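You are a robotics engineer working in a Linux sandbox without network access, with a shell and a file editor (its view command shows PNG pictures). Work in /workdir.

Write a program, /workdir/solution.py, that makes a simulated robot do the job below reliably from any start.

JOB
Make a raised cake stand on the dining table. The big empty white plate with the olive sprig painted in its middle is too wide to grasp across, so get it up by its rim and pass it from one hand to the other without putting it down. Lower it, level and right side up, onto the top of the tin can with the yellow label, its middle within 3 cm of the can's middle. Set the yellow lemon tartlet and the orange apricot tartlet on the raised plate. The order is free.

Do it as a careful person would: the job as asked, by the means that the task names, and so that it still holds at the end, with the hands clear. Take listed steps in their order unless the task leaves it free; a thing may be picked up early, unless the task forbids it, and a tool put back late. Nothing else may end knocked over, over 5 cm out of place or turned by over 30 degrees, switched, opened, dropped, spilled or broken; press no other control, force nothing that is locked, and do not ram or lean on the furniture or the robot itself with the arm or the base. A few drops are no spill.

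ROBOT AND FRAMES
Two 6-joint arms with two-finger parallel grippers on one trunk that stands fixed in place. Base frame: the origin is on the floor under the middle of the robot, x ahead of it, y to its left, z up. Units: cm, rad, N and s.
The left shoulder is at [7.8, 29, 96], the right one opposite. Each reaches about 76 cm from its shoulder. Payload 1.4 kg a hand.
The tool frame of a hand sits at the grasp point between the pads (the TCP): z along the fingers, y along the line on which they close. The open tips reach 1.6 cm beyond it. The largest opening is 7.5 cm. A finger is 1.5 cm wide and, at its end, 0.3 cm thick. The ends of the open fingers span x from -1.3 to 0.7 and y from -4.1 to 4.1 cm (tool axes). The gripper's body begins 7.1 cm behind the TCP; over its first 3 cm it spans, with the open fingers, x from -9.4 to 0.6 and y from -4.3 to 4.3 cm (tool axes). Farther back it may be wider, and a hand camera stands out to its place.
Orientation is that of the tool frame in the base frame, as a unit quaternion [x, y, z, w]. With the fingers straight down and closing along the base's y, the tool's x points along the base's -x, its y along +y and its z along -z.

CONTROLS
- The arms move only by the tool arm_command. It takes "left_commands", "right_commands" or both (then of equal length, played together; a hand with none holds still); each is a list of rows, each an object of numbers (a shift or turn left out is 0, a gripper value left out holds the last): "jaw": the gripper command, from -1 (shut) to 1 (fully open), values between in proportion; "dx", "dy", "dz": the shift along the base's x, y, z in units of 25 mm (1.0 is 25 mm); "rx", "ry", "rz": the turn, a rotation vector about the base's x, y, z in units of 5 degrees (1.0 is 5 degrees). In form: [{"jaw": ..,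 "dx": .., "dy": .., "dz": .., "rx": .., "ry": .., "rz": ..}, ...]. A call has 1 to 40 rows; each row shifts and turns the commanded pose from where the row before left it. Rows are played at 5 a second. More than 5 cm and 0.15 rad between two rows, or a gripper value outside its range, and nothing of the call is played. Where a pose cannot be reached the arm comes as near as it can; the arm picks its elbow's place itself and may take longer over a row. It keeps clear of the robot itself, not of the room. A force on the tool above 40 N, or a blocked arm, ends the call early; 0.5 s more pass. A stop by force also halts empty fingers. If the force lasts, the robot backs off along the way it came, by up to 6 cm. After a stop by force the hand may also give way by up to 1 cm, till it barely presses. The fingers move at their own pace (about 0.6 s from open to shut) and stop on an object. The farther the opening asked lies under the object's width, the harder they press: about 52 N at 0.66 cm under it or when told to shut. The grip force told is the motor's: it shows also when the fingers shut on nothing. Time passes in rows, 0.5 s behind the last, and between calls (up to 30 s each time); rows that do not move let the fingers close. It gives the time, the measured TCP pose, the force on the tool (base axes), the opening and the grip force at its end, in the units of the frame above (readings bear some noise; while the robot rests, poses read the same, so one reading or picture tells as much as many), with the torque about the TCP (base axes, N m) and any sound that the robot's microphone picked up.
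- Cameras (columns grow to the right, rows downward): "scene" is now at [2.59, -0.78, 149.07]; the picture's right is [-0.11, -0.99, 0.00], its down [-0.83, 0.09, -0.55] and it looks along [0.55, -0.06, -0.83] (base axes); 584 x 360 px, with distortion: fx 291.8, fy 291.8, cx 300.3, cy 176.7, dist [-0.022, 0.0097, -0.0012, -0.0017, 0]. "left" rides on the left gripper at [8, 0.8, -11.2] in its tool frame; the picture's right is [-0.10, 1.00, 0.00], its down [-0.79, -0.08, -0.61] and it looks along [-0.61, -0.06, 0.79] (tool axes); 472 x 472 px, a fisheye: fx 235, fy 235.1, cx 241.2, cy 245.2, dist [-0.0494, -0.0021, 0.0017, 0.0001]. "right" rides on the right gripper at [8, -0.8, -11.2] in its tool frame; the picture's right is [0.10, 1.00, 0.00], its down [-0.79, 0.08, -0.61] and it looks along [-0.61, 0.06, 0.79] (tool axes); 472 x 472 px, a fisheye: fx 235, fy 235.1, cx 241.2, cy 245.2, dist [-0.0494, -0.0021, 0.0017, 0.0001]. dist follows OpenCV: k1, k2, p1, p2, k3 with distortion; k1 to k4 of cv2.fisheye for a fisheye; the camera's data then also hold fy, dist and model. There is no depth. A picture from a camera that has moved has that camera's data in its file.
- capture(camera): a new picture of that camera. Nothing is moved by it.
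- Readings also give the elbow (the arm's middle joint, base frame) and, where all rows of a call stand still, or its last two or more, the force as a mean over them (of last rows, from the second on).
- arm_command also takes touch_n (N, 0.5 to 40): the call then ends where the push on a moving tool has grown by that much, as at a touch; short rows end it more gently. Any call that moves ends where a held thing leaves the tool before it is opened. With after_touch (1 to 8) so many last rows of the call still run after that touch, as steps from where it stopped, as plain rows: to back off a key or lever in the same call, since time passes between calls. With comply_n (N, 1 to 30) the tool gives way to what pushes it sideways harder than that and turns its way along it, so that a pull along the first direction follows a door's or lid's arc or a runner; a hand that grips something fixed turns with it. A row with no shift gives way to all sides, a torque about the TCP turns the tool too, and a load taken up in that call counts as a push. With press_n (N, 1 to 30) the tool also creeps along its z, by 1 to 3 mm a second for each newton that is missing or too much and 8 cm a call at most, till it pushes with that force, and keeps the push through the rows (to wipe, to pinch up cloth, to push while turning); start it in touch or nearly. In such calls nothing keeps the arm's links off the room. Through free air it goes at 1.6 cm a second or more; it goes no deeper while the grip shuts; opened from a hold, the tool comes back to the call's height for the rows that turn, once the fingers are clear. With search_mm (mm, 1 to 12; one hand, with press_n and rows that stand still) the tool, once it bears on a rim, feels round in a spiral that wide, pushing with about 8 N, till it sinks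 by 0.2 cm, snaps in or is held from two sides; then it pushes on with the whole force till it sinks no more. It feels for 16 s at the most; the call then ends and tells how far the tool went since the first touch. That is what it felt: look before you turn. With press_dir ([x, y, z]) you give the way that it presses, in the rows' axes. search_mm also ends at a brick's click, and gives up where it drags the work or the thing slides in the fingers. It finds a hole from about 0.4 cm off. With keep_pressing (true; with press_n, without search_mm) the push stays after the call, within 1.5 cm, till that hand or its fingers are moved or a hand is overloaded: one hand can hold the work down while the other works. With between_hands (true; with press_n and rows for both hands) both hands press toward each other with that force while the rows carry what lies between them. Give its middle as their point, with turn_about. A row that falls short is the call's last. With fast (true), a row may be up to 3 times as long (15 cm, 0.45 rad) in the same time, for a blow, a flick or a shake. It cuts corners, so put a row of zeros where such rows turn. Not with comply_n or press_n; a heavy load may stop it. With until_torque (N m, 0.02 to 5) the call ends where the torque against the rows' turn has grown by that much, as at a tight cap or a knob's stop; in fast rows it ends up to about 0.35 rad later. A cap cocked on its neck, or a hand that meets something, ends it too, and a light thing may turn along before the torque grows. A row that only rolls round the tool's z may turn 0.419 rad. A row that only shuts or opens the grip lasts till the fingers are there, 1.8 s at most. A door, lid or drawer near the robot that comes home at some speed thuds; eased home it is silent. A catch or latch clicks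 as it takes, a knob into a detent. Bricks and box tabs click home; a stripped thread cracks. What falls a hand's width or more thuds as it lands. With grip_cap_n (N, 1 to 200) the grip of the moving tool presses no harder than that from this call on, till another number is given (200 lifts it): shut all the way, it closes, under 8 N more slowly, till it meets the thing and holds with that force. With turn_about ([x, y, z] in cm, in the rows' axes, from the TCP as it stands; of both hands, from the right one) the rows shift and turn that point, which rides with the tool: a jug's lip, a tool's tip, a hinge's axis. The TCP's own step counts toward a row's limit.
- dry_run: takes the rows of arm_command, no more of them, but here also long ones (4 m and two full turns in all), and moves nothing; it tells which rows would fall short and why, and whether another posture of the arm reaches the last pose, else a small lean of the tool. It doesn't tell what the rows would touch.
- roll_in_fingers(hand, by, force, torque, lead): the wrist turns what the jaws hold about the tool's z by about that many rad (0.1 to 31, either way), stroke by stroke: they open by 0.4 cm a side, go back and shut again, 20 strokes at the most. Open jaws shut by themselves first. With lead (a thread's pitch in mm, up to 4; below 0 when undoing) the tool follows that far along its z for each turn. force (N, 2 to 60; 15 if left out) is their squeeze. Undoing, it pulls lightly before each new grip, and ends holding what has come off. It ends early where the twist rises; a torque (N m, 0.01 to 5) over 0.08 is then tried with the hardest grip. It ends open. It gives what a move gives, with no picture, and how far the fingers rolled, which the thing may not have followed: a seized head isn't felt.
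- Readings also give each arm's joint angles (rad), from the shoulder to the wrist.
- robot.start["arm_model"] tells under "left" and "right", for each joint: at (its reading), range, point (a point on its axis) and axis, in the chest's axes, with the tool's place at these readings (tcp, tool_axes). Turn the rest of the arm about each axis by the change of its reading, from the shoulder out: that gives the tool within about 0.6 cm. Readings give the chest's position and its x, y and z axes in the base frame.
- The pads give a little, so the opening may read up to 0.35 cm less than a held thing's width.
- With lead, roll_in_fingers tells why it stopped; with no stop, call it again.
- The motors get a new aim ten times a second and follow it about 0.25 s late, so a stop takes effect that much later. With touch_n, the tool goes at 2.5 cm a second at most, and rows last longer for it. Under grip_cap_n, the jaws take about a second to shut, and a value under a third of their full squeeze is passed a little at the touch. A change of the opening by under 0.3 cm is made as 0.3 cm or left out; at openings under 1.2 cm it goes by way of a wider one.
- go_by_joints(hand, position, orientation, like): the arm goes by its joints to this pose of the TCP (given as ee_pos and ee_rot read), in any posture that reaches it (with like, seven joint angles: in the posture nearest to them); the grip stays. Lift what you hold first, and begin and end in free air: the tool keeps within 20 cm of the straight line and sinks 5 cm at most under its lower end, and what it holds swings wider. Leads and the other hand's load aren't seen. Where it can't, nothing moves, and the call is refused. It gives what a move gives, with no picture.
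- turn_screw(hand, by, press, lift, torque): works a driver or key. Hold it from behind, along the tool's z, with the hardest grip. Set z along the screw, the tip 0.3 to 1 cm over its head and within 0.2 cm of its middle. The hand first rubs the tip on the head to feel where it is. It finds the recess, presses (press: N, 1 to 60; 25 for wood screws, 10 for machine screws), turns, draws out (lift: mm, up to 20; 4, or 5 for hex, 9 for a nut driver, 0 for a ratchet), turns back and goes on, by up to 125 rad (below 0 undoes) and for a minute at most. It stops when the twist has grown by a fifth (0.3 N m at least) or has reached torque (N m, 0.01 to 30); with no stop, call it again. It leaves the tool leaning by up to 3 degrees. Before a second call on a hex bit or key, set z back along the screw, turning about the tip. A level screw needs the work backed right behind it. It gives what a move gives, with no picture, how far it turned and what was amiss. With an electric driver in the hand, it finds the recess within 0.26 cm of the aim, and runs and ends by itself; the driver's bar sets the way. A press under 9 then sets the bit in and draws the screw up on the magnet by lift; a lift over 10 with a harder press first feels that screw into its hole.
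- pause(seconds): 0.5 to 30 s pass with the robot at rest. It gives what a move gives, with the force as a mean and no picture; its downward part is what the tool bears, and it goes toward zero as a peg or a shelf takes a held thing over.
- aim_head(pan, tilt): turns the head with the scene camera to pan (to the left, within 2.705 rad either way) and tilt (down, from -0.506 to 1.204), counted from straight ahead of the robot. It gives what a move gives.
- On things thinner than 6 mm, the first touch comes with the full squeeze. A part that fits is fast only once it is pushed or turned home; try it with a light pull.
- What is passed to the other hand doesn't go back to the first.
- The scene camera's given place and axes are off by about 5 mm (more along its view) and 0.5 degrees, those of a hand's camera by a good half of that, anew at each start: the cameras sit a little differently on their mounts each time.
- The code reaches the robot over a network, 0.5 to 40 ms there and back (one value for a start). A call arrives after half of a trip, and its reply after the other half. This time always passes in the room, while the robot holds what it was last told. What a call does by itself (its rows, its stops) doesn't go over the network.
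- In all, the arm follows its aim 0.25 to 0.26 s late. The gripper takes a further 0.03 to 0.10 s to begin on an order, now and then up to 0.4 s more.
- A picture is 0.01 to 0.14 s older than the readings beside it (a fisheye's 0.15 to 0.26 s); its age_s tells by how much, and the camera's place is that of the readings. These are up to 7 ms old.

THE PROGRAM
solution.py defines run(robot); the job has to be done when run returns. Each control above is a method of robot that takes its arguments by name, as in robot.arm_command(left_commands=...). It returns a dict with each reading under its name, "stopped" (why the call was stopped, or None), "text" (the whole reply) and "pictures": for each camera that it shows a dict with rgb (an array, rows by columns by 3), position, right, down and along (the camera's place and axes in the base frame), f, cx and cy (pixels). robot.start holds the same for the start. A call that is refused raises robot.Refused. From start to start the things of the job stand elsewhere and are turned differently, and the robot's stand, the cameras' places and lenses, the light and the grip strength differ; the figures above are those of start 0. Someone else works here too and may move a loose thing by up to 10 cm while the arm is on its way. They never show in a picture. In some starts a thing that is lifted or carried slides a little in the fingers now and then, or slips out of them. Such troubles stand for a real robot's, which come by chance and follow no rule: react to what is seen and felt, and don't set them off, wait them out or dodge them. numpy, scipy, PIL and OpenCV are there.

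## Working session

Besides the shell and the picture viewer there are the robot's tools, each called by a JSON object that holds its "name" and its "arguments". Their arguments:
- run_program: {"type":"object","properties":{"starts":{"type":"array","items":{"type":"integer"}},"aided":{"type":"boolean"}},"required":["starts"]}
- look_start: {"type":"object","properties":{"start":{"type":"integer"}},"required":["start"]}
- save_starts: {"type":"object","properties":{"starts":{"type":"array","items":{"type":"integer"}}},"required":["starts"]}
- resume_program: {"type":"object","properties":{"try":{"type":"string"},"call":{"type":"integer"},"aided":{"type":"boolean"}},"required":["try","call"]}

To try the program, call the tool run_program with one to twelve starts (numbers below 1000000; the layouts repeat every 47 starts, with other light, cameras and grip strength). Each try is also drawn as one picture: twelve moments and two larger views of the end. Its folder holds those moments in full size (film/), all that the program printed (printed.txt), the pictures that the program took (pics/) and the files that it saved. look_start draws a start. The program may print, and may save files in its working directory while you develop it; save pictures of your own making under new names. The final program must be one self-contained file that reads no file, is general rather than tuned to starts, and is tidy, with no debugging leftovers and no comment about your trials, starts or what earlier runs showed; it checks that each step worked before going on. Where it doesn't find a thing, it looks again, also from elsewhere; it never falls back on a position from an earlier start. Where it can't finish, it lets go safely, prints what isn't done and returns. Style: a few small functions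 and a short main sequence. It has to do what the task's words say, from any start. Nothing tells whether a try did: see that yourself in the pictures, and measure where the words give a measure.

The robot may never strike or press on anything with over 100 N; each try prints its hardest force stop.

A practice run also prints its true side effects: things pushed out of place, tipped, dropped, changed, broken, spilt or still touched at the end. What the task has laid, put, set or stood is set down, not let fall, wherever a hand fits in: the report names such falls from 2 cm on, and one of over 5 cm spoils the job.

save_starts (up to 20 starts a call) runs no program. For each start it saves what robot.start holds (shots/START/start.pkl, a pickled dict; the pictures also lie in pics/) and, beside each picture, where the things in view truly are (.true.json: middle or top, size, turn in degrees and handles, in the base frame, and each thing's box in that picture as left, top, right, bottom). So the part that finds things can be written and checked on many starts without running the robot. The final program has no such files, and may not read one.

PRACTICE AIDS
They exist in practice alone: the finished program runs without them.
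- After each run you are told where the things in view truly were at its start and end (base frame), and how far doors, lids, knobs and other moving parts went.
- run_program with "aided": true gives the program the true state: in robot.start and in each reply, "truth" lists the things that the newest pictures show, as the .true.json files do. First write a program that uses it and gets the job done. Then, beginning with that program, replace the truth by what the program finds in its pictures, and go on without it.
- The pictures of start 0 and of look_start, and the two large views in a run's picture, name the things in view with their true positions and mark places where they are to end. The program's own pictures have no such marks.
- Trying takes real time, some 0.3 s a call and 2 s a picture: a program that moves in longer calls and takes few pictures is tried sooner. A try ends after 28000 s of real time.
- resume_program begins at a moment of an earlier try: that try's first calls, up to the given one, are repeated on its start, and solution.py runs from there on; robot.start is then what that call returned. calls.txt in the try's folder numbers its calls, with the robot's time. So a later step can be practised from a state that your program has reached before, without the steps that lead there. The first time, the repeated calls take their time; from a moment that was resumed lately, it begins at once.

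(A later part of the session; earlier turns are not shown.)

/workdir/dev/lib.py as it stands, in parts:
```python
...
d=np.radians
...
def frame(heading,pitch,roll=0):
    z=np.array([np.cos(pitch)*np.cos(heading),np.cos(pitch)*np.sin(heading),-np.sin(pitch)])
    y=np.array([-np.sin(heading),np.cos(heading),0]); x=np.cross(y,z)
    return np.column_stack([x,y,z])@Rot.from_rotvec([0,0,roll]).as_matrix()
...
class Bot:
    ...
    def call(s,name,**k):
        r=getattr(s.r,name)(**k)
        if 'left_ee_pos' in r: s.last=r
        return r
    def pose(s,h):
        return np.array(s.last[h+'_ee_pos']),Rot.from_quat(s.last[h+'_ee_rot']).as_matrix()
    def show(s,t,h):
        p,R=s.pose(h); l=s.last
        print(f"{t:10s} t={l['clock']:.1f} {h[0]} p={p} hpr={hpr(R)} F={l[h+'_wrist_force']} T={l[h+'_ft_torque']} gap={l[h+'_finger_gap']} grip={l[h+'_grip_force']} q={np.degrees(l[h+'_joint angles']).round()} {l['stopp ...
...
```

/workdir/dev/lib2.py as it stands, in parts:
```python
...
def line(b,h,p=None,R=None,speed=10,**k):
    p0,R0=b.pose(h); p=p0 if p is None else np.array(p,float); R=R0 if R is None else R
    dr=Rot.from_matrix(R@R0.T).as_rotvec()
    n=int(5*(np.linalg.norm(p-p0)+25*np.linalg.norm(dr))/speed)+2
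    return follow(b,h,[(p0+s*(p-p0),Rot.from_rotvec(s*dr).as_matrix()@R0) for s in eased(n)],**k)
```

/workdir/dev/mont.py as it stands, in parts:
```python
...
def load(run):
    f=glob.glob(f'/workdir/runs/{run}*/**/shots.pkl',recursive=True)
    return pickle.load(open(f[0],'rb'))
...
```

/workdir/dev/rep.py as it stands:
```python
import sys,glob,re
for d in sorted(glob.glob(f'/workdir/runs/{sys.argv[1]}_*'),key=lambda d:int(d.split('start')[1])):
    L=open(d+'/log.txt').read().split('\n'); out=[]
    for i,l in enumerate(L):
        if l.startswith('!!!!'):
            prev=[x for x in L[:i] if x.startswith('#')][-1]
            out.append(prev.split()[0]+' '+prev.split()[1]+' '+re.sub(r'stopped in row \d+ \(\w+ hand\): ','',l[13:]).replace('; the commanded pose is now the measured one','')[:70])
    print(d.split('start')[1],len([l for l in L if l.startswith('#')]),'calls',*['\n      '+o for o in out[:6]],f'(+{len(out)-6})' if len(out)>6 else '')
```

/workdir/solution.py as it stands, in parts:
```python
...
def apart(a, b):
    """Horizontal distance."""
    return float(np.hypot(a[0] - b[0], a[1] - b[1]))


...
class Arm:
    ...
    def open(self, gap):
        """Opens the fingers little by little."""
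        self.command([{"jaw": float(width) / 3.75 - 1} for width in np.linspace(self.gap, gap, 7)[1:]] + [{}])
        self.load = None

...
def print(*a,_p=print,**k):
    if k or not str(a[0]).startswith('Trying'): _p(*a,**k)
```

{"name": "run_program", "arguments": {"starts": [1,2,3,4,5,6,7,8], "aided": true}}

```text
start 1: the program ran to its end; ended at 253 s after 154 calls; force stops 0; side effects: none; picture: runs/016_start1/film.png
truly, at the start (base frame, cm): dinner plate middle [53.4, -36.4, 77.4], turned -7.0 degrees; can of fruit middle [74.0, 1.9, 82.2], turned 41.0 degrees; lemon tartlet middle [53.4, -3.2, 78.1], turned 130.0 degrees; apricot tartlet middle [59.8, 18.6, 78.8], turned 121.0 degrees
truly, at the end (base frame, cm): dinner plate middle [72.9, 2.1, 88.9], turned 27.0 degrees; can of fruit middle [74.0, 1.9, 82.2], turned 41.0 degrees; lemon tartlet middle [73.2, 6.2, 90.5], turned 155.0 degrees; apricot tartlet middle [71.6, -1.3, 91.2], turned 124.0 degrees
Done.

start 2: the program ran to its end; ended at 206 s after 134 calls; force stops 0; side effects: none; picture: runs/016_start2/film.png
truly, at the start (base frame, cm): dinner plate middle [54.5, -32.6, 77.4], turned 150.0 degrees; can of fruit middle [64.5, -7.2, 82.2], turned -56.0 degrees; lemon tartlet middle [48.9, 5.2, 78.1], turned -108.0 degrees; apricot tartlet middle [71.3, 18.5, 78.8], turned -79.0 degrees
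truly, at the end (base frame, cm): dinner plate middle [64.5, -7.1, 88.9], turned 166.0 degrees; can of fruit middle [64.5, -7.2, 82.2], turned -56.0 degrees; lemon tartlet middle [67.1, -4.5, 90.5], turned -119.0 degrees; apricot tartlet middle [62.2, -10.4, 91.2], turned -114.0 degrees
Done.

start 3: the program ran to its end; ended at 366 s after 221 calls; force stops 0; side effects: lemon tartlet tipped; picture: runs/016_start3/film.png
truly, at the start (base frame, cm): dinner plate middle [53.9, -34.8, 77.4], turned 21.0 degrees; can of fruit middle [76.2, 4.2, 82.2], turned 69.0 degrees; lemon tartlet middle [62.3, 8.6, 78.1], turned 84.0 degrees; apricot tartlet middle [70.7, 19.4, 78.8], turned 123.0 degrees
truly, at the end (base frame, cm): dinner plate middle [75.9, 4.4, 88.9], turned 34.0 degrees; can of fruit middle [77.0, 3.8, 82.2], turned 72.0 degrees; lemon tartlet middle [58.5, -8.4, 78.6], turned 91.0 degrees; apricot tartlet middle [76.8, 8.1, 91.2], turned 125.0 degrees
Not done: the lemon tartlet is not on the plate

start 4: the program ran to its end; ended at 291 s after 227 calls; force stops 0; side effects: none; picture: runs/016_start4/film.png
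truly, at the start (base frame, cm): dinner plate middle [45.5, -30.9, 77.4], turned 106.0 degrees; can of fruit middle [66.9, 8.1, 82.2], turned 65.0 degrees; lemon tartlet middle [45.8, 20.9, 78.1], turned -80.0 degrees; apricot tartlet middle [56.6, 15.4, 78.8], turned -53.0 degrees
truly, at the end (base frame, cm): dinner plate middle [45.5, -30.9, 77.4], turned 106.0 degrees; can of fruit middle [66.9, 8.1, 82.2], turned 65.0 degrees; lemon tartlet middle [45.8, 20.9, 78.1], turned -80.0 degrees; apricot tartlet middle [56.6, 15.4, 78.8], turned -53.0 degrees
Not done: the right hand missed the rim

start 5: the program ran to its end; ended at 226 s after 152 calls; force stops 0; side effects: none; picture: runs/016_start5/film.png
truly, at the start (base frame, cm): dinner plate middle [54.3, -29.2, 77.4], turned 113.0 degrees; can of fruit middle [56.7, 6.5, 82.2], turned -158.0 degrees; lemon tartlet middle [48.4, 24.1, 78.1], turned -100.0 degrees; apricot tartlet middle [56.5, 24.8, 78.8], turned 5.0 degrees
truly, at the end (base frame, cm): dinner plate middle [56.3, 6.6, 88.9], turned 139.0 degrees; can of fruit middle [56.7, 6.5, 82.2], turned -158.0 degrees; lemon tartlet middle [56.3, 11.3, 90.5], turned -145.0 degrees; apricot tartlet middle [55.7, 1.8, 91.2], turned -7.0 degrees
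Done.

start 6: the program ran to its end; ended at 189 s after 128 calls; force stops 0; side effects: flower jug tipped; stock bunch tipped; flower jug was pushed out of place; stock bunch was pushed out of place; picture: runs/016_start6/film.png
truly, at the start (base frame, cm): dinner plate middle [62.3, -15.7, 77.4], turned 53.0 degrees; can of fruit middle [71.0, 10.1, 82.2], turned -70.0 degrees; lemon tartlet middle [40.4, 11.3, 78.1], turned 85.0 degrees; apricot tartlet middle [45.0, 26.5, 78.8], turned 27.0 degrees; wire napkin holder middle [34.3, 54.8, 81.1], turned -149.0 degrees; white napkin middle [34.3, 54.8, 77.8], its own corners [[37.0, 65.3, 77.7], [36.4, 65.0, 77.8], [36.8, 64.7, 77.9], [37.0, 64.6, 78.0]], 27% lying open
truly, at the end (base frame, cm): dinner plate middle [70.7, 10.2, 88.9], turned 80.0 degrees; can of fruit middle [71.0, 10.1, 82.2], turned -70.0 degrees; lemon tartlet middle [71.7, 13.6, 90.5], turned 87.0 degrees; apricot tartlet middle [69.0, 6.4, 91.2], turned 11.0 degrees; wire napkin holder middle [34.1, 54.7, 81.1], turned -149.0 degrees; white napkin middle [34.2, 54.7, 77.8], its own corners [[36.7, 65.2, 77.7], [36.2, 65.0, 77.8], [36.6, 64.6, 77.9], [36.8, 64.5, 78.0]], 27% lying open; strawberry tartlet middle [28.6, 72.5, 80.0], turned -135.0 degrees; flower jug middle [47.9, 63.0, 84.4], turned -164.0 degrees; flower bunch middle [41.7, 76.0, 95.9], turned 103.0 degrees; cake plate middle [25.8, 75.3, 77.6], turned -135.0 degrees
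Done.

start 7: the program ran to its end; ended at 206 s after 133 calls; force stops 0; side effects: none; picture: runs/016_start7/film.png
truly, at the start (base frame, cm): dinner plate middle [54.1, -23.9, 77.4], turned 87.0 degrees; can of fruit middle [74.9, -4.2, 82.2], turned -173.0 degrees; lemon tartlet middle [54.9, 26.6, 78.1], turned 5.0 degrees; apricot tartlet middle [70.8, 17.3, 78.8], turned -46.0 degrees
truly, at the end (base frame, cm): dinner plate middle [73.9, -3.7, 88.9], turned 126.0 degrees; can of fruit middle [74.9, -4.2, 82.2], turned -173.0 degrees; lemon tartlet middle [74.5, 0.4, 90.5], turned 2.0 degrees; apricot tartlet middle [72.7, -6.9, 91.2], turned -47.0 degrees
Done.

start 8: the program ran to its end; ended at 406 s after 243 calls; force stops 1, the hardest at 40 N; side effects: none; picture: runs/016_start8/film.png
truly, at the start (base frame, cm): dinner plate middle [53.0, -37.2, 77.4], turned 78.0 degrees; can of fruit middle [59.4, -7.2, 82.2], turned -124.0 degrees; lemon tartlet middle [59.8, 20.3, 78.1], turned 28.0 degrees; apricot tartlet middle [68.3, 17.5, 78.8], turned -19.0 degrees
truly, at the end (base frame, cm): dinner plate middle [59.4, -7.1, 88.9], turned 106.0 degrees; can of fruit middle [59.4, -7.2, 82.2], turned -124.0 degrees; lemon tartlet middle [60.9, -3.5, 90.5], turned 74.0 degrees; apricot tartlet middle [57.0, -9.8, 91.2], turned -41.0 degrees
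Done.
```

```bash
cd /workdir; python3 dev/rep.py 016; sed -n '3,22p' runs/016_start4/log.txt | cut -c1-150; grep -B12 -A5 -m1 TROUBLE runs/016_start3/log.txt | cut -c1-170
```

```text
1 153 calls 
      #37 pick_tartlet:723<serve:746 the left arm the held thing left the tool 
2 133 calls 
3 220 calls 
      #79 carry:587<place_tartlet:730 the plate is not to be seen in the right hand 
      #80 place_tartlet:729<serve:747 the left arm the held thing left the tool 
      #135 pick_tartlet:713<serve:746 the lemon tartlet is not where it was 
      #147 pick_tartlet:713<serve:746 the lemon tartlet is not where it was 
      #159 pick_tartlet:713<serve:746 the lemon tartlet is not where it was 
      #171 pick_tartlet:713<serve:746 the lemon tartlet is not where it was 
4 226 calls 
      #18 pinch:591<lift_plate:635 the right hand missed the rim 
      #37 pinch:591<lift_plate:635 the right hand missed the rim 
      #56 pinch:591<lift_plate:635 the right hand missed the rim 
      #75 pinch:591<lift_plate:635 the right hand missed the rim 
      #94 pinch:591<lift_plate:635 the right hand missed the rim 
      #113 pinch:591<lift_plate:635 the right hand missed the rim (+6)
5 151 calls 
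      #67 pick_tartlet:713<serve:746 the apricot tartlet is not where it was 
      #98 place_tartlet:734<serve:747 the plate is not where the left hand expects it 
6 127 calls 
7 132 calls 
8 242 calls 
      #36 pick_tartlet:723<serve:746 the left arm the held thing left the tool 
      #55 pick_tartlet:719<serve:746 the fingers missed the lemon tartlet 
      #72 pick_tartlet:719<serve:746 the fingers missed the lemon tartlet 
      #89 pick_tartlet:723<serve:746 the left arm the held thing left the tool 
      #112 carry:586<serve:745 the right arm the force on the tool passed its limit at 40 N (the read 
#4 search:530<lift_plate:630 PIC0 scene [din [ 45.5 -30.9  76.5] 0] [can [66.9  8.1 76.5] 0] [lem [45.8 20.9 76.5] 0] [apr [56.6 15.4 76.5] 0]
      fit plate [ 45.5 -31.5  77.6] ax[0.7 0.2] q1.00
      fit can [66.2  7.4 77.6] ax[0. 0.] q0.79
#5 scoop:598<lift_plate:634 t11 r [ 29.3 -41.2  89.9] [29 24 86] F[0 0 2] g3.02 0N 
#6 scoop:599<lift_plate:634 PIC1 right
      fit plate [ 45.  -32.   77.1] ax[-1.  1.] q0.96
#7 scoop:601<lift_plate:634 t13 r [ 30.2 -40.7  84.2] [29 23 86] F[-1  0  3] g3.02 0N 
#8 scoop:601<lift_plate:634 t14 r [ 30.2 -40.7  84.2] [29 23 86] F[-1 -1  2] g3.02 0N 
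#9 scoop:602<lift_plate:634 PIC2 right
      fit plate [ 44.8 -31.6  77. ] ax[-1.  1.] q0.94
#10 scoop:601<lift_plate:634 t14 r [ 30.2 -40.7  84.2] [29 23 86] F[-1 -1  3] g3.02 0N 
#11 scoop:601<lift_plate:634 t15 r [ 30.2 -40.7  84.2] [29 23 86] F[-1 -1  2] g3.02 0N 
#12 scoop:602<lift_plate:634 PIC3 right
      fit plate [ 44.8 -31.6  77. ] ax[-0.9  1. ] q0.94
#13 scoop:606<lift_plate:634 t16 r [ 30.2 -40.6  84.1] [29 23 87] F[-1  0  1] g3.02 0N 
#14 scoop:606<lift_plate:634 t17 r [ 30.2 -40.6  84.1] [29 23 87] F[-1  0  2] g3.02 0N 
#15 scoop:607<lift_plate:634 t18 r [ 30.2 -40.6  84.1] [29 23 87] F[-1  0  2] g3.02 0N 
#16 scoop:608<lift_plate:634 t19 r [ 30.3 -40.6  84. ] [29 23 87] F[0 0 2] g3.02 0N 
#17 scoop:612<lift_plate:634 PIC4 right
      fit plate [ 44.8 -31.5  77.1] ax[-0.9  0.9] q0.93
#71 pick_tartlet:718<serve:746 t111 l [71.5 20.5 81.7] [-11  46  -1] F[0 0 1] g7.48 0N 
#72 pick_tartlet:719<serve:746 t116 l [71.5 20.5 81.7] [-11  46   0] F[-5  0  1] g3.86 3N 
#73 pick_tartlet:723<serve:746 t119 l [66.2 21.6 96.6] [-10  48   0] F[ 0  0 -2] g3.86 3N 
#74 place_tartlet:729<serve:747 t123 l [ 40.1  18.3 105.4] [-33  45   0] F[4 0 1] g3.86 3N 
#75 carry:579<place_tartlet:730 PIC28 scene [din [ 53.3 -34.2  93.1] 1] [lem [ 56.9 -32.4  93.9] 1] [apr [ 40.7  18.6 100.6] 3]
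      fit plate [ 52.1 -34.7  93.9] ax[1.1 0.7] q0.96
#76 carry:586<place_tartlet:730 t126 r [ 44.7 -28.9  93.5] [42  1 88] F[-1  0 -5] g0.52 54N 
#77 carry:587<place_tartlet:730 PIC29 scene [din [ 53.3 -21.9  92.8] 2] [lem [ 56.4 -19.3  93.6] 2]
      fit plate [ 52.1 -22.5  93.6] ax[2.3 1.7] q0.97
#78 carry:586<place_tartlet:730 t128 r [ 45.8 -22.3  93.8] [49  1 88] F[-2  0 -5] g0.91 55N 
#79 carry:587<place_tartlet:730 PIC30 scene [din [ 51.7 -15.8  86.7] 37] [lem [ 56.9 -10.   82.7] 34]
      fit plate [ 46.4 -12.4 102.6] ax[13.9 -0.3] q0.19
!!!! TROUBLE the plate is not to be seen in the right hand
#80 place_tartlet:729<serve:747 t130 l [ 39.9  18.4 105. ] [-33  45   0] F[0 1 0] g3.86 3N stopped in row 1 (right hand): the held thing left the tool; the commanded pose
!!!! TROUBLE the left arm stopped in row 1 (right hand): the held thing left the tool; the commanded pose is now the measured one
#81 withdraw:756<clear_hands:768 t132 r [ 46.1 -22.4  94.9] [49 -1 86] F[0 0 2] g5.0 0N 
#82 withdraw:758<clear_hands:768 t135 r [ 41.1 -28.4  94. ] [48  1 90] F[ 4 -1  1] g5.0 0N 
#83 withdraw:760<clear_hands:768 t137 r [ 39.  -30.6 104.3] [48 -1 85] F[ 2  0 -4] g5.0 0N 
```

```bash
cd /workdir && sed -n '3,36p' runs/016_start3/log.txt | cut -c1-150 | sed 's/<lift_plate:[0-9]*//'; grep 'carry.* r \[' runs/016_start3/log.txt | head -9 | cut -c1-120
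```

```text
#4 search:530 PIC0 scene [din [ 53.9 -34.8  76.5] 0] [can [76.2  4.2 76.5] 0] [lem [62.3  8.6 76.5] 0] [apr [70.7 19.4 76.5] 0]
      fit plate [ 52.6 -35.3  77.5] ax[ 0.7 -0.1] q1.00
      fit can [74.6  3.4 77.5] ax[0. 0.] q0.78
#5 scoop:598 t12 r [ 37.5 -46.4  89.8] [36 24 87] F[-1  4  1] g3.02 0N 
#6 scoop:599 PIC1 right
      fit plate [ 53.4 -33.3  75.9] ax[1.4 0.4] q0.97
#7 scoop:601 t14 r [ 40.3 -43.2  81.6] [36 23 87] F[-2  2  2] g3.02 0N 
#8 scoop:601 t16 r [ 40.1 -42.9  81.2] [37 24 88] F[-2  2  1] g3.02 0N 
#9 scoop:602 PIC2 right
      fit plate [ 53.5 -33.3  75.7] ax[1.8 0.7] q0.99
#10 scoop:601 t17 r [ 41.6 -42.3  79.3] [36 25 87] F[-1 -1  2] g3.02 0N 
#11 scoop:601 t18 r [ 41.5 -42.   79.1] [36 25 87] F[-1 -1  2] g3.02 0N 
#12 scoop:602 PIC3 right
      fit plate [ 53.5 -33.4  75.6] ax[2.1 0.7] q0.88
#13 scoop:606 t20 r [ 43.8 -40.5  78.9] [36 25 88] F[ 0 -1  2] g3.02 0N 
#14 scoop:607 t21 r [ 43.5 -40.3  77.7] [36 25 88] F[-1  0  1] g3.02 0N 
#15 scoop:608 t23 r [ 43.8 -40.3  77.6] [36 25 94] F[-19  -6   8] g3.04 1N 
#16 scoop:612 PIC4 right
      fit plate [ 53.6 -33.3  75.5] ax[2.2 1.6] q0.78
#17 pinch:591 t25 r [ 45.8 -39.1  78.3] [37 24 88] F[-3 -1  4] g0.36 54N 
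#18 lift_plate:637 t29 r [ 46.1 -38.6  81.8] [35 17 93] F[ 2 -1 -9] g0.31 54N 
#19 carry:579 PIC5 scene [din [ 56.3 -33.7  79.5] 8]
      fit plate [ 54.9 -34.1  80.4] ax[ 9.2 -0.2] q0.96
#20 carry:586 t32 r [ 43.4 -39.   94.2] [28 11 86] F[ 3 -3 -7] g0.32 54N 
#21 carry:587 PIC6 scene [din [ 54.  -34.9  93.7] 2]
      fit plate [ 52.9 -35.5  94.4] ax[0.2 2.2] q0.96
#22 carry:586 t33 r [ 43.  -38.8  94.4] [29  9 87] F[ 0  0 -2] g0.33 54N 
#23 carry:587 PIC7 scene [din [ 53.4 -34.5  94.1] 2]
      fit plate [ 52.3 -35.   94.9] ax[-0.6  0.7] q0.95
#24 carry:586 t34 r [ 43.  -38.8  93.7] [28  9 88] F[ 0 -1 -2] g0.33 54N 
#25 carry:587 PIC8 scene [din [ 53.5 -34.7  93.4] 1]
      fit plate [ 52.4 -35.1  94.2] ax[-0.3 -0.3] q0.96
#26 serve:742 PIC9 scene
      fit plate [ 52.4 -35.1  94.2] ax[-0.3 -0.2] q0.96
#20 carry:586<lift_plate:639 t32 r [ 43.4 -39.   94.2] [28 11 86] F[ 3 -3 -7] g0.32 54N 
#22 carry:586<lift_plate:639 t33 r [ 43.  -38.8  94.4] [29  9 87] F[ 0  0 -2] g0.33 54N 
#24 carry:586<lift_plate:639 t34 r [ 43.  -38.8  93.7] [28  9 88] F[ 0 -1 -2] g0.33 54N 
#41 carry:586<place_tartlet:730 t67 r [47.1 -9.2 93.3] [70  5 90] F[-4 -1 -5] g0.35 54N 
#43 carry:586<place_tartlet:730 t68 r [47.6 -9.4 93.3] [62  9 88] F[ 0 -1 -5] g0.35 54N 
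#59 carry:586<serve:745 t95 r [ 42.6 -38.6  93.9] [20  6 83] F[-2  1 -4] g0.45 54N 
#61 carry:586<serve:745 t97 r [ 43.2 -38.8  93.5] [28  1 87] F[-2  1 -2] g0.46 54N 
#76 carry:586<place_tartlet:730 t126 r [ 44.7 -28.9  93.5] [42  1 88] F[-1  0 -5] g0.52 54N 
#78 carry:586<place_tartlet:730 t128 r [ 45.8 -22.3  93.8] [49  1 88] F[-2  0 -5] g0.91 55N 
```

View /workdir/runs/016_start6/film.png

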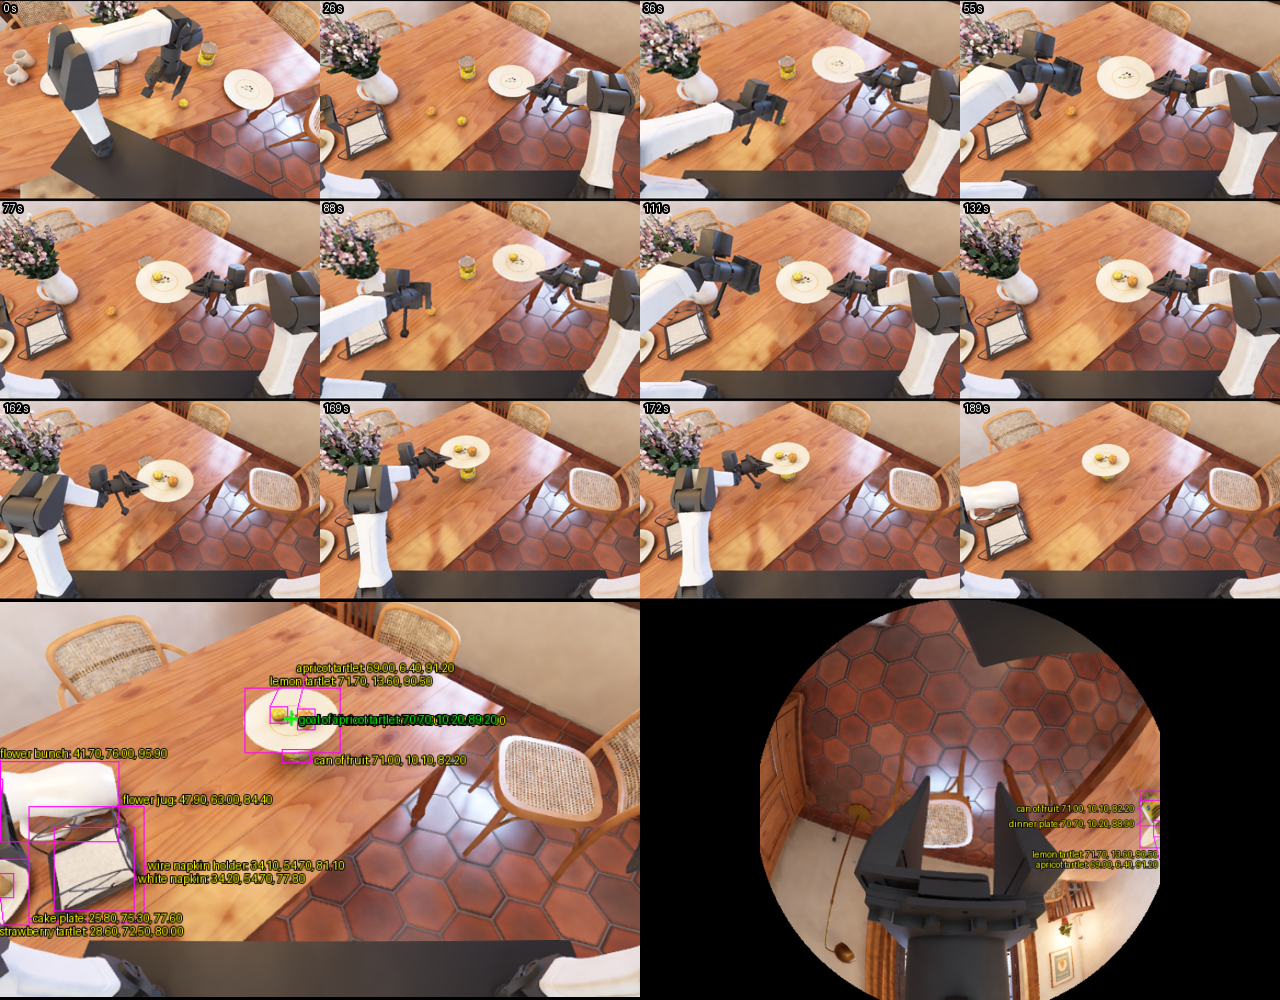

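```bash
cd /workdir/dev && cat > inhand.py <<'EOF'
from tv import *
for run in sys.argv[1:]:
    S=load(run+'/..' if 0 else run) if 0 else pickle.load(open(f'/workdir/runs/{run}/shots.pkl','rb')); out=[]; last=None
    for i,s in enumerate(S):
        t=[t for t in s['truth'] or [] if t['name'].startswith('din')]
        if not t or s['cam']!='scene': continue
        st=s['state']
        for h in ('left','right'):
            if 0.1<st[h+'_finger_gap']<1.2:
                p=np.array(st[h+'_ee_pos']); R=Rotation.from_quat(st[h+'_ee_rot']).as_matrix(); c=np.array(t[0]['centre'])
                hd=np.degrees(np.arctan2(R[1,2],R[0,2])); v=(h[0],round(float(apart(c,p)),1),round(t[0]['yaw']-hd),st[h+'_finger_gap'])
                if last is None or v[0]!=last[0] or abs(v[1]-last[1])>.35 or abs(v[2]-last[2])>2 or abs(v[3]-last[3])>.05:
                    out.append(f"{s['tag'].split()[0]} t{st['clock']:.0f} {v[0]} r{v[1]} y{v[2]} g{v[3]}"); last=v
                break
    print(run,' | '.join(out))
EOF
python3 inhand.py 016_start{1,2,3,5,6,7,8}; cat > e7.py <<'EOF'
def run(robot):
    b=Bot(robot); b.call('pause',seconds=.5)
    p0,R0=b.pose('right'); R=frame(d(62),d(1),d(88))
    r=line(b,'right',[46.5,-10.5,93.5],R,speed=9); print(r['text'][:150].replace('\n',' '),'...',r['text'][-200:]); b.show('','right')
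    p0,R0=b.pose('right')
    for p,R in (([30.2,-40.7,79],frame(d(29),d(23),d(87))),([45,-40,85],frame(d(29),d(23),d(87)))):
        r=robot.dry_run(right_commands=[dict(zip(['dx','dy','dz','rx','ry','rz'],map(float,np.r_[(p-p0)/2.5,Rot.from_matrix(R@R0.T).as_rotvec()/d(5)])))]); print({k:v for k,v in r.items()})
EOF
cd ..; cat dev/lib.py dev/lib2.py dev/e7.py > solution.py
```

```text
016_start1 #19 t29 r r10.0 y-50 g0.32 | #128 t210 l r10.2 y68 g0.39
016_start2 #20 t29 r r11.6 y113 g0.37 | #40 t63 r r11.1 y113 g0.37 | #60 t91 r r11.7 y115 g0.35 | #80 t126 r r11.1 y114 g0.35 | #110 t166 l r9.1 y234 g0.35 | #119 t184 l r9.5 y236 g0.34
016_start3 #19 t29 r r11.3 y-19 g0.31 | #56 t88 r r11.5 y-18 g0.43 | #62 t97 r r11.1 y-16 g0.46 | #77 t126 r r11.1 y-17 g0.52 | #79 t128 r r8.8 y-20 g0.91 | #99 t164 r r9.8 y-47 g0.32 | #179 t302 r r10.5 y-46 g0.3 | #193 t320 l r9.9 y72 g0.34 | #202 t340 l r10.7 y70 g0.32 | #210 t345 l r11.1 y70 g0.32
016_start5 #18 t26 r r10.1 y70 g0.32 | #20 t30 r r10.0 y73 g0.34 | #39 t59 r r10.4 y72 g0.32 | #58 t87 r r10.0 y74 g0.34 | #89 t138 r r10.4 y72 g0.32 | #128 t189 l r9.2 y191 g0.34 | #152 t226 r r65.2 y164 g1.13
016_start6 #17 t26 r r11.7 y1 g0.37 | #56 t81 r r12.2 y1 g0.37 | #102 t148 l r10.3 y129 g0.34 | #111 t166 l r10.7 y129 g0.34
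016_start7 #18 t27 r r9.6 y44 g0.34 | #56 t85 r r10.0 y45 g0.34 | #60 t90 r r9.6 y47 g0.34 | #81 t125 r r10.0 y45 g0.34 | #107 t162 l r8.2 y166 g0.36 | #133 t206 r r68.8 y150 g1.13
016_start8 #19 t29 r r11.4 y53 g0.29 | #93 t165 r r11.9 y48 g0.3 | #130 t225 r r11.0 y42 g0.32 | #217 t366 l r10.0 y167 g0.32 | #243 t406 r r55.9 y129 g1.12
```

{"name": "resume_program", "arguments": {"try": "016_start3", "call": 75, "aided": true}}

```text
start 3: the program ran to its end; ended at 127 s after 4 calls; force stops 0; side effects: lemon tartlet tipped; dinner plate broken; apricot tartlet is still touched; dinner plate was dropped, not set down; picture: runs/017_start3/film.png
truly, at the start (base frame, cm): dinner plate middle [53.9, -34.8, 77.4], turned 21.0 degrees; can of fruit middle [76.2, 4.2, 82.2], turned 69.0 degrees; lemon tartlet middle [62.3, 8.6, 78.1], turned 84.0 degrees; apricot tartlet middle [70.7, 19.4, 78.8], turned 123.0 degrees
truly, at the end (base frame, cm): dinner plate middle [-1666.0, -334.3, -6000.1], turned 103.0 degrees; can of fruit middle [76.2, 4.2, 82.2], turned 69.0 degrees; lemon tartlet middle [60.0, -20.7, 78.6], turned 77.0 degrees; apricot tartlet middle [40.7, 18.6, 102.9], turned 102.0 degrees
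pped in row 11 (right hand): the held thing left the tool; the commanded pose is now the measured one
clock: 127.1 left_ee_pos: [40.11, 18.39, 105.35] left_ee_rot: [0.259, 0.886, -0.108, 0.37] left_wrist_force: [0.5, 0.3, -0.2] left_ft_torque: [0.01, 0 ... : [[1.0, 0.0, 0.0], [0.0, 1.0, 0.0], [0.0, 0.0, 1.0]]
head pan, tilt: [0.0, 0.949]
heard: crash
stopped in row 11 (right hand): the held thing left the tool; the commanded pose is now the measured one
           t=127.1 r p=[ 44.69 -29.19  94.34] hpr=[40.64  0.2  86.16] F=[0.6, -0.9, 0.0] T=[0.03, 0.08, 0.01] gap=0.0 grip=37.5 q=[-25.  32.   0. 142. -83.  25.  86.] stopped in row 11 (right hand): the held thing left the tool; the commanded pose is now the measured one
{'stopped': None, 'text': "right hand would fall short: row 1 (row 1: the arm would meet the robot's body; short by 3.4 cm and 0.07 rad; no clear posture reaches the last pose from here; it does with the tool turned by [-0.262, 0.454, -0.035] rad about the base axes)", 'right hand would fall short': "row 1 (row 1: the arm would meet the robot's body; short by 3.4 cm and 0.07 rad; no clear posture reaches the last pose from here; it does with the tool turned by [-0.262, 0.454, -0.035] rad about the base axes)", 'truth': [{'name': 'dinner plate', 'centre': [-1666.0, -334.3, -6000.1], 'size': [25.0, 23.8, 1.8], 'yaw': 103.0, 'tilt': 95, 'foot_top_z': [-6015.4, -5984.7]}, {'name': 'can of fruit', 'centre': [76.2, 4.2, 82.2], 'size': [8.5, 8.5, 11.5], 'yaw': 69.0, 'tilt': 0, 'foot_top_z': [76.5, 88.0]}, {'name': 'lemon tartlet', 'centre': [60.0, -20.7, 78.6], 'size': [4.6, 4.6, 3.2], 'yaw': 77.0, 'tilt': 73, 'foot_top_z': [75.5, 81.8]}, {'name': 'apricot tartlet', 'centre': [40.7, 18.6, 102.9], 'size': [4.6, 4.6, 4.6], 'yaw': 102.0, 'tilt': 3, 'foot_top_z': [100.5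, 105.4]}], 'pictures': {}}
{'stopped': None, 'text': 'every row is in reach', 'every row is in reach': '', 'truth': [{'name': 'dinner plate', 'centre': [-1666.0, -334.3, -6000.1], 'size': [25.0, 23.8, 1.8], 'yaw': 103.0, 'tilt': 95, 'foot_top_z': [-6015.4, -5984.7]}, {'name': 'can of fruit', 'centre': [76.2, 4.2, 82.2], 'size': [8.5, 8.5, 11.5], 'yaw': 69.0, 'tilt': 0, 'foot_top_z': [76.5, 88.0]}, {'name': 'lemon tartlet', 'centre': [60.0, -20.7, 78.6], 'size': [4.6, 4.6, 3.2], 'yaw': 77.0, 'tilt': 73, 'foot_top_z': [75.5, 81.8]}, {'name': 'apricot tartlet', 'centre': [40.7, 18.6, 102.9], 'size': [4.6, 4.6, 4.6], 'yaw': 102.0, 'tilt': 3, 'foot_top_z': [100.5, 105.4]}], 'pictures': {}}
```

```bash
cd /workdir
cat > dev/e7.py <<'EOF'
def run(robot):
    t=robot.start['text']; print(robot.start['stopped'],'|',t[:200].replace('\n',' '),'...',t[-200:].replace('\n',' '))
EOF
cat dev/lib.py dev/lib2.py dev/e7.py > solution.py; sed -n '74,80p' runs/016_start3/calls.txt
```

```text
74 123.0 s arm_command
75 123.0 s capture
76 126.0 s arm_command
77 126.1 s capture
78 128.3 s arm_command
79 128.3 s capture
80 129.5 s arm_command
```

{"name": "resume_program", "arguments": {"try": "016_start3", "call": 76, "aided": true}}

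```text
start 3: the program ran to its end; ended at 126 s after 0 calls; force stops 0; side effects: apricot tartlet is still touched; dinner plate is still touched; picture: runs/018_start3/film.png
truly, at the start (base frame, cm): dinner plate middle [53.9, -34.8, 77.4], turned 21.0 degrees; can of fruit middle [76.2, 4.2, 82.2], turned 69.0 degrees; lemon tartlet middle [62.3, 8.6, 78.1], turned 84.0 degrees; apricot tartlet middle [70.7, 19.4, 78.8], turned 123.0 degrees
truly, at the end (base frame, cm): dinner plate middle [53.3, -21.9, 93.7], turned 25.0 degrees; can of fruit middle [76.2, 4.2, 82.2], turned 69.0 degrees; lemon tartlet middle [56.4, -19.3, 95.2], turned 52.0 degrees; apricot tartlet middle [40.7, 18.6, 102.9], turned 102.0 degrees
None | clock: 126.0 left_ee_pos: [40.09, 18.35, 105.38] left_ee_rot: [0.26, 0.885, -0.108, 0.37] left_wrist_force: [1.7, -0.2, 1.8] left_ft_torque: [0.01, -0.03, 0.06] left_finger_gap: 3.86 left_grip_force:  ... right joints allow a turn about the tool's z of: [0.175, -2.269] chest position: [-0.0, 0.01, 96.01] chest axes: [[1.0, 0.0, -0.0001], [0.0, 1.0, 0.0], [0.0001, 0.0, 1.0]] head pan, tilt: [0.0, 0.949]
```

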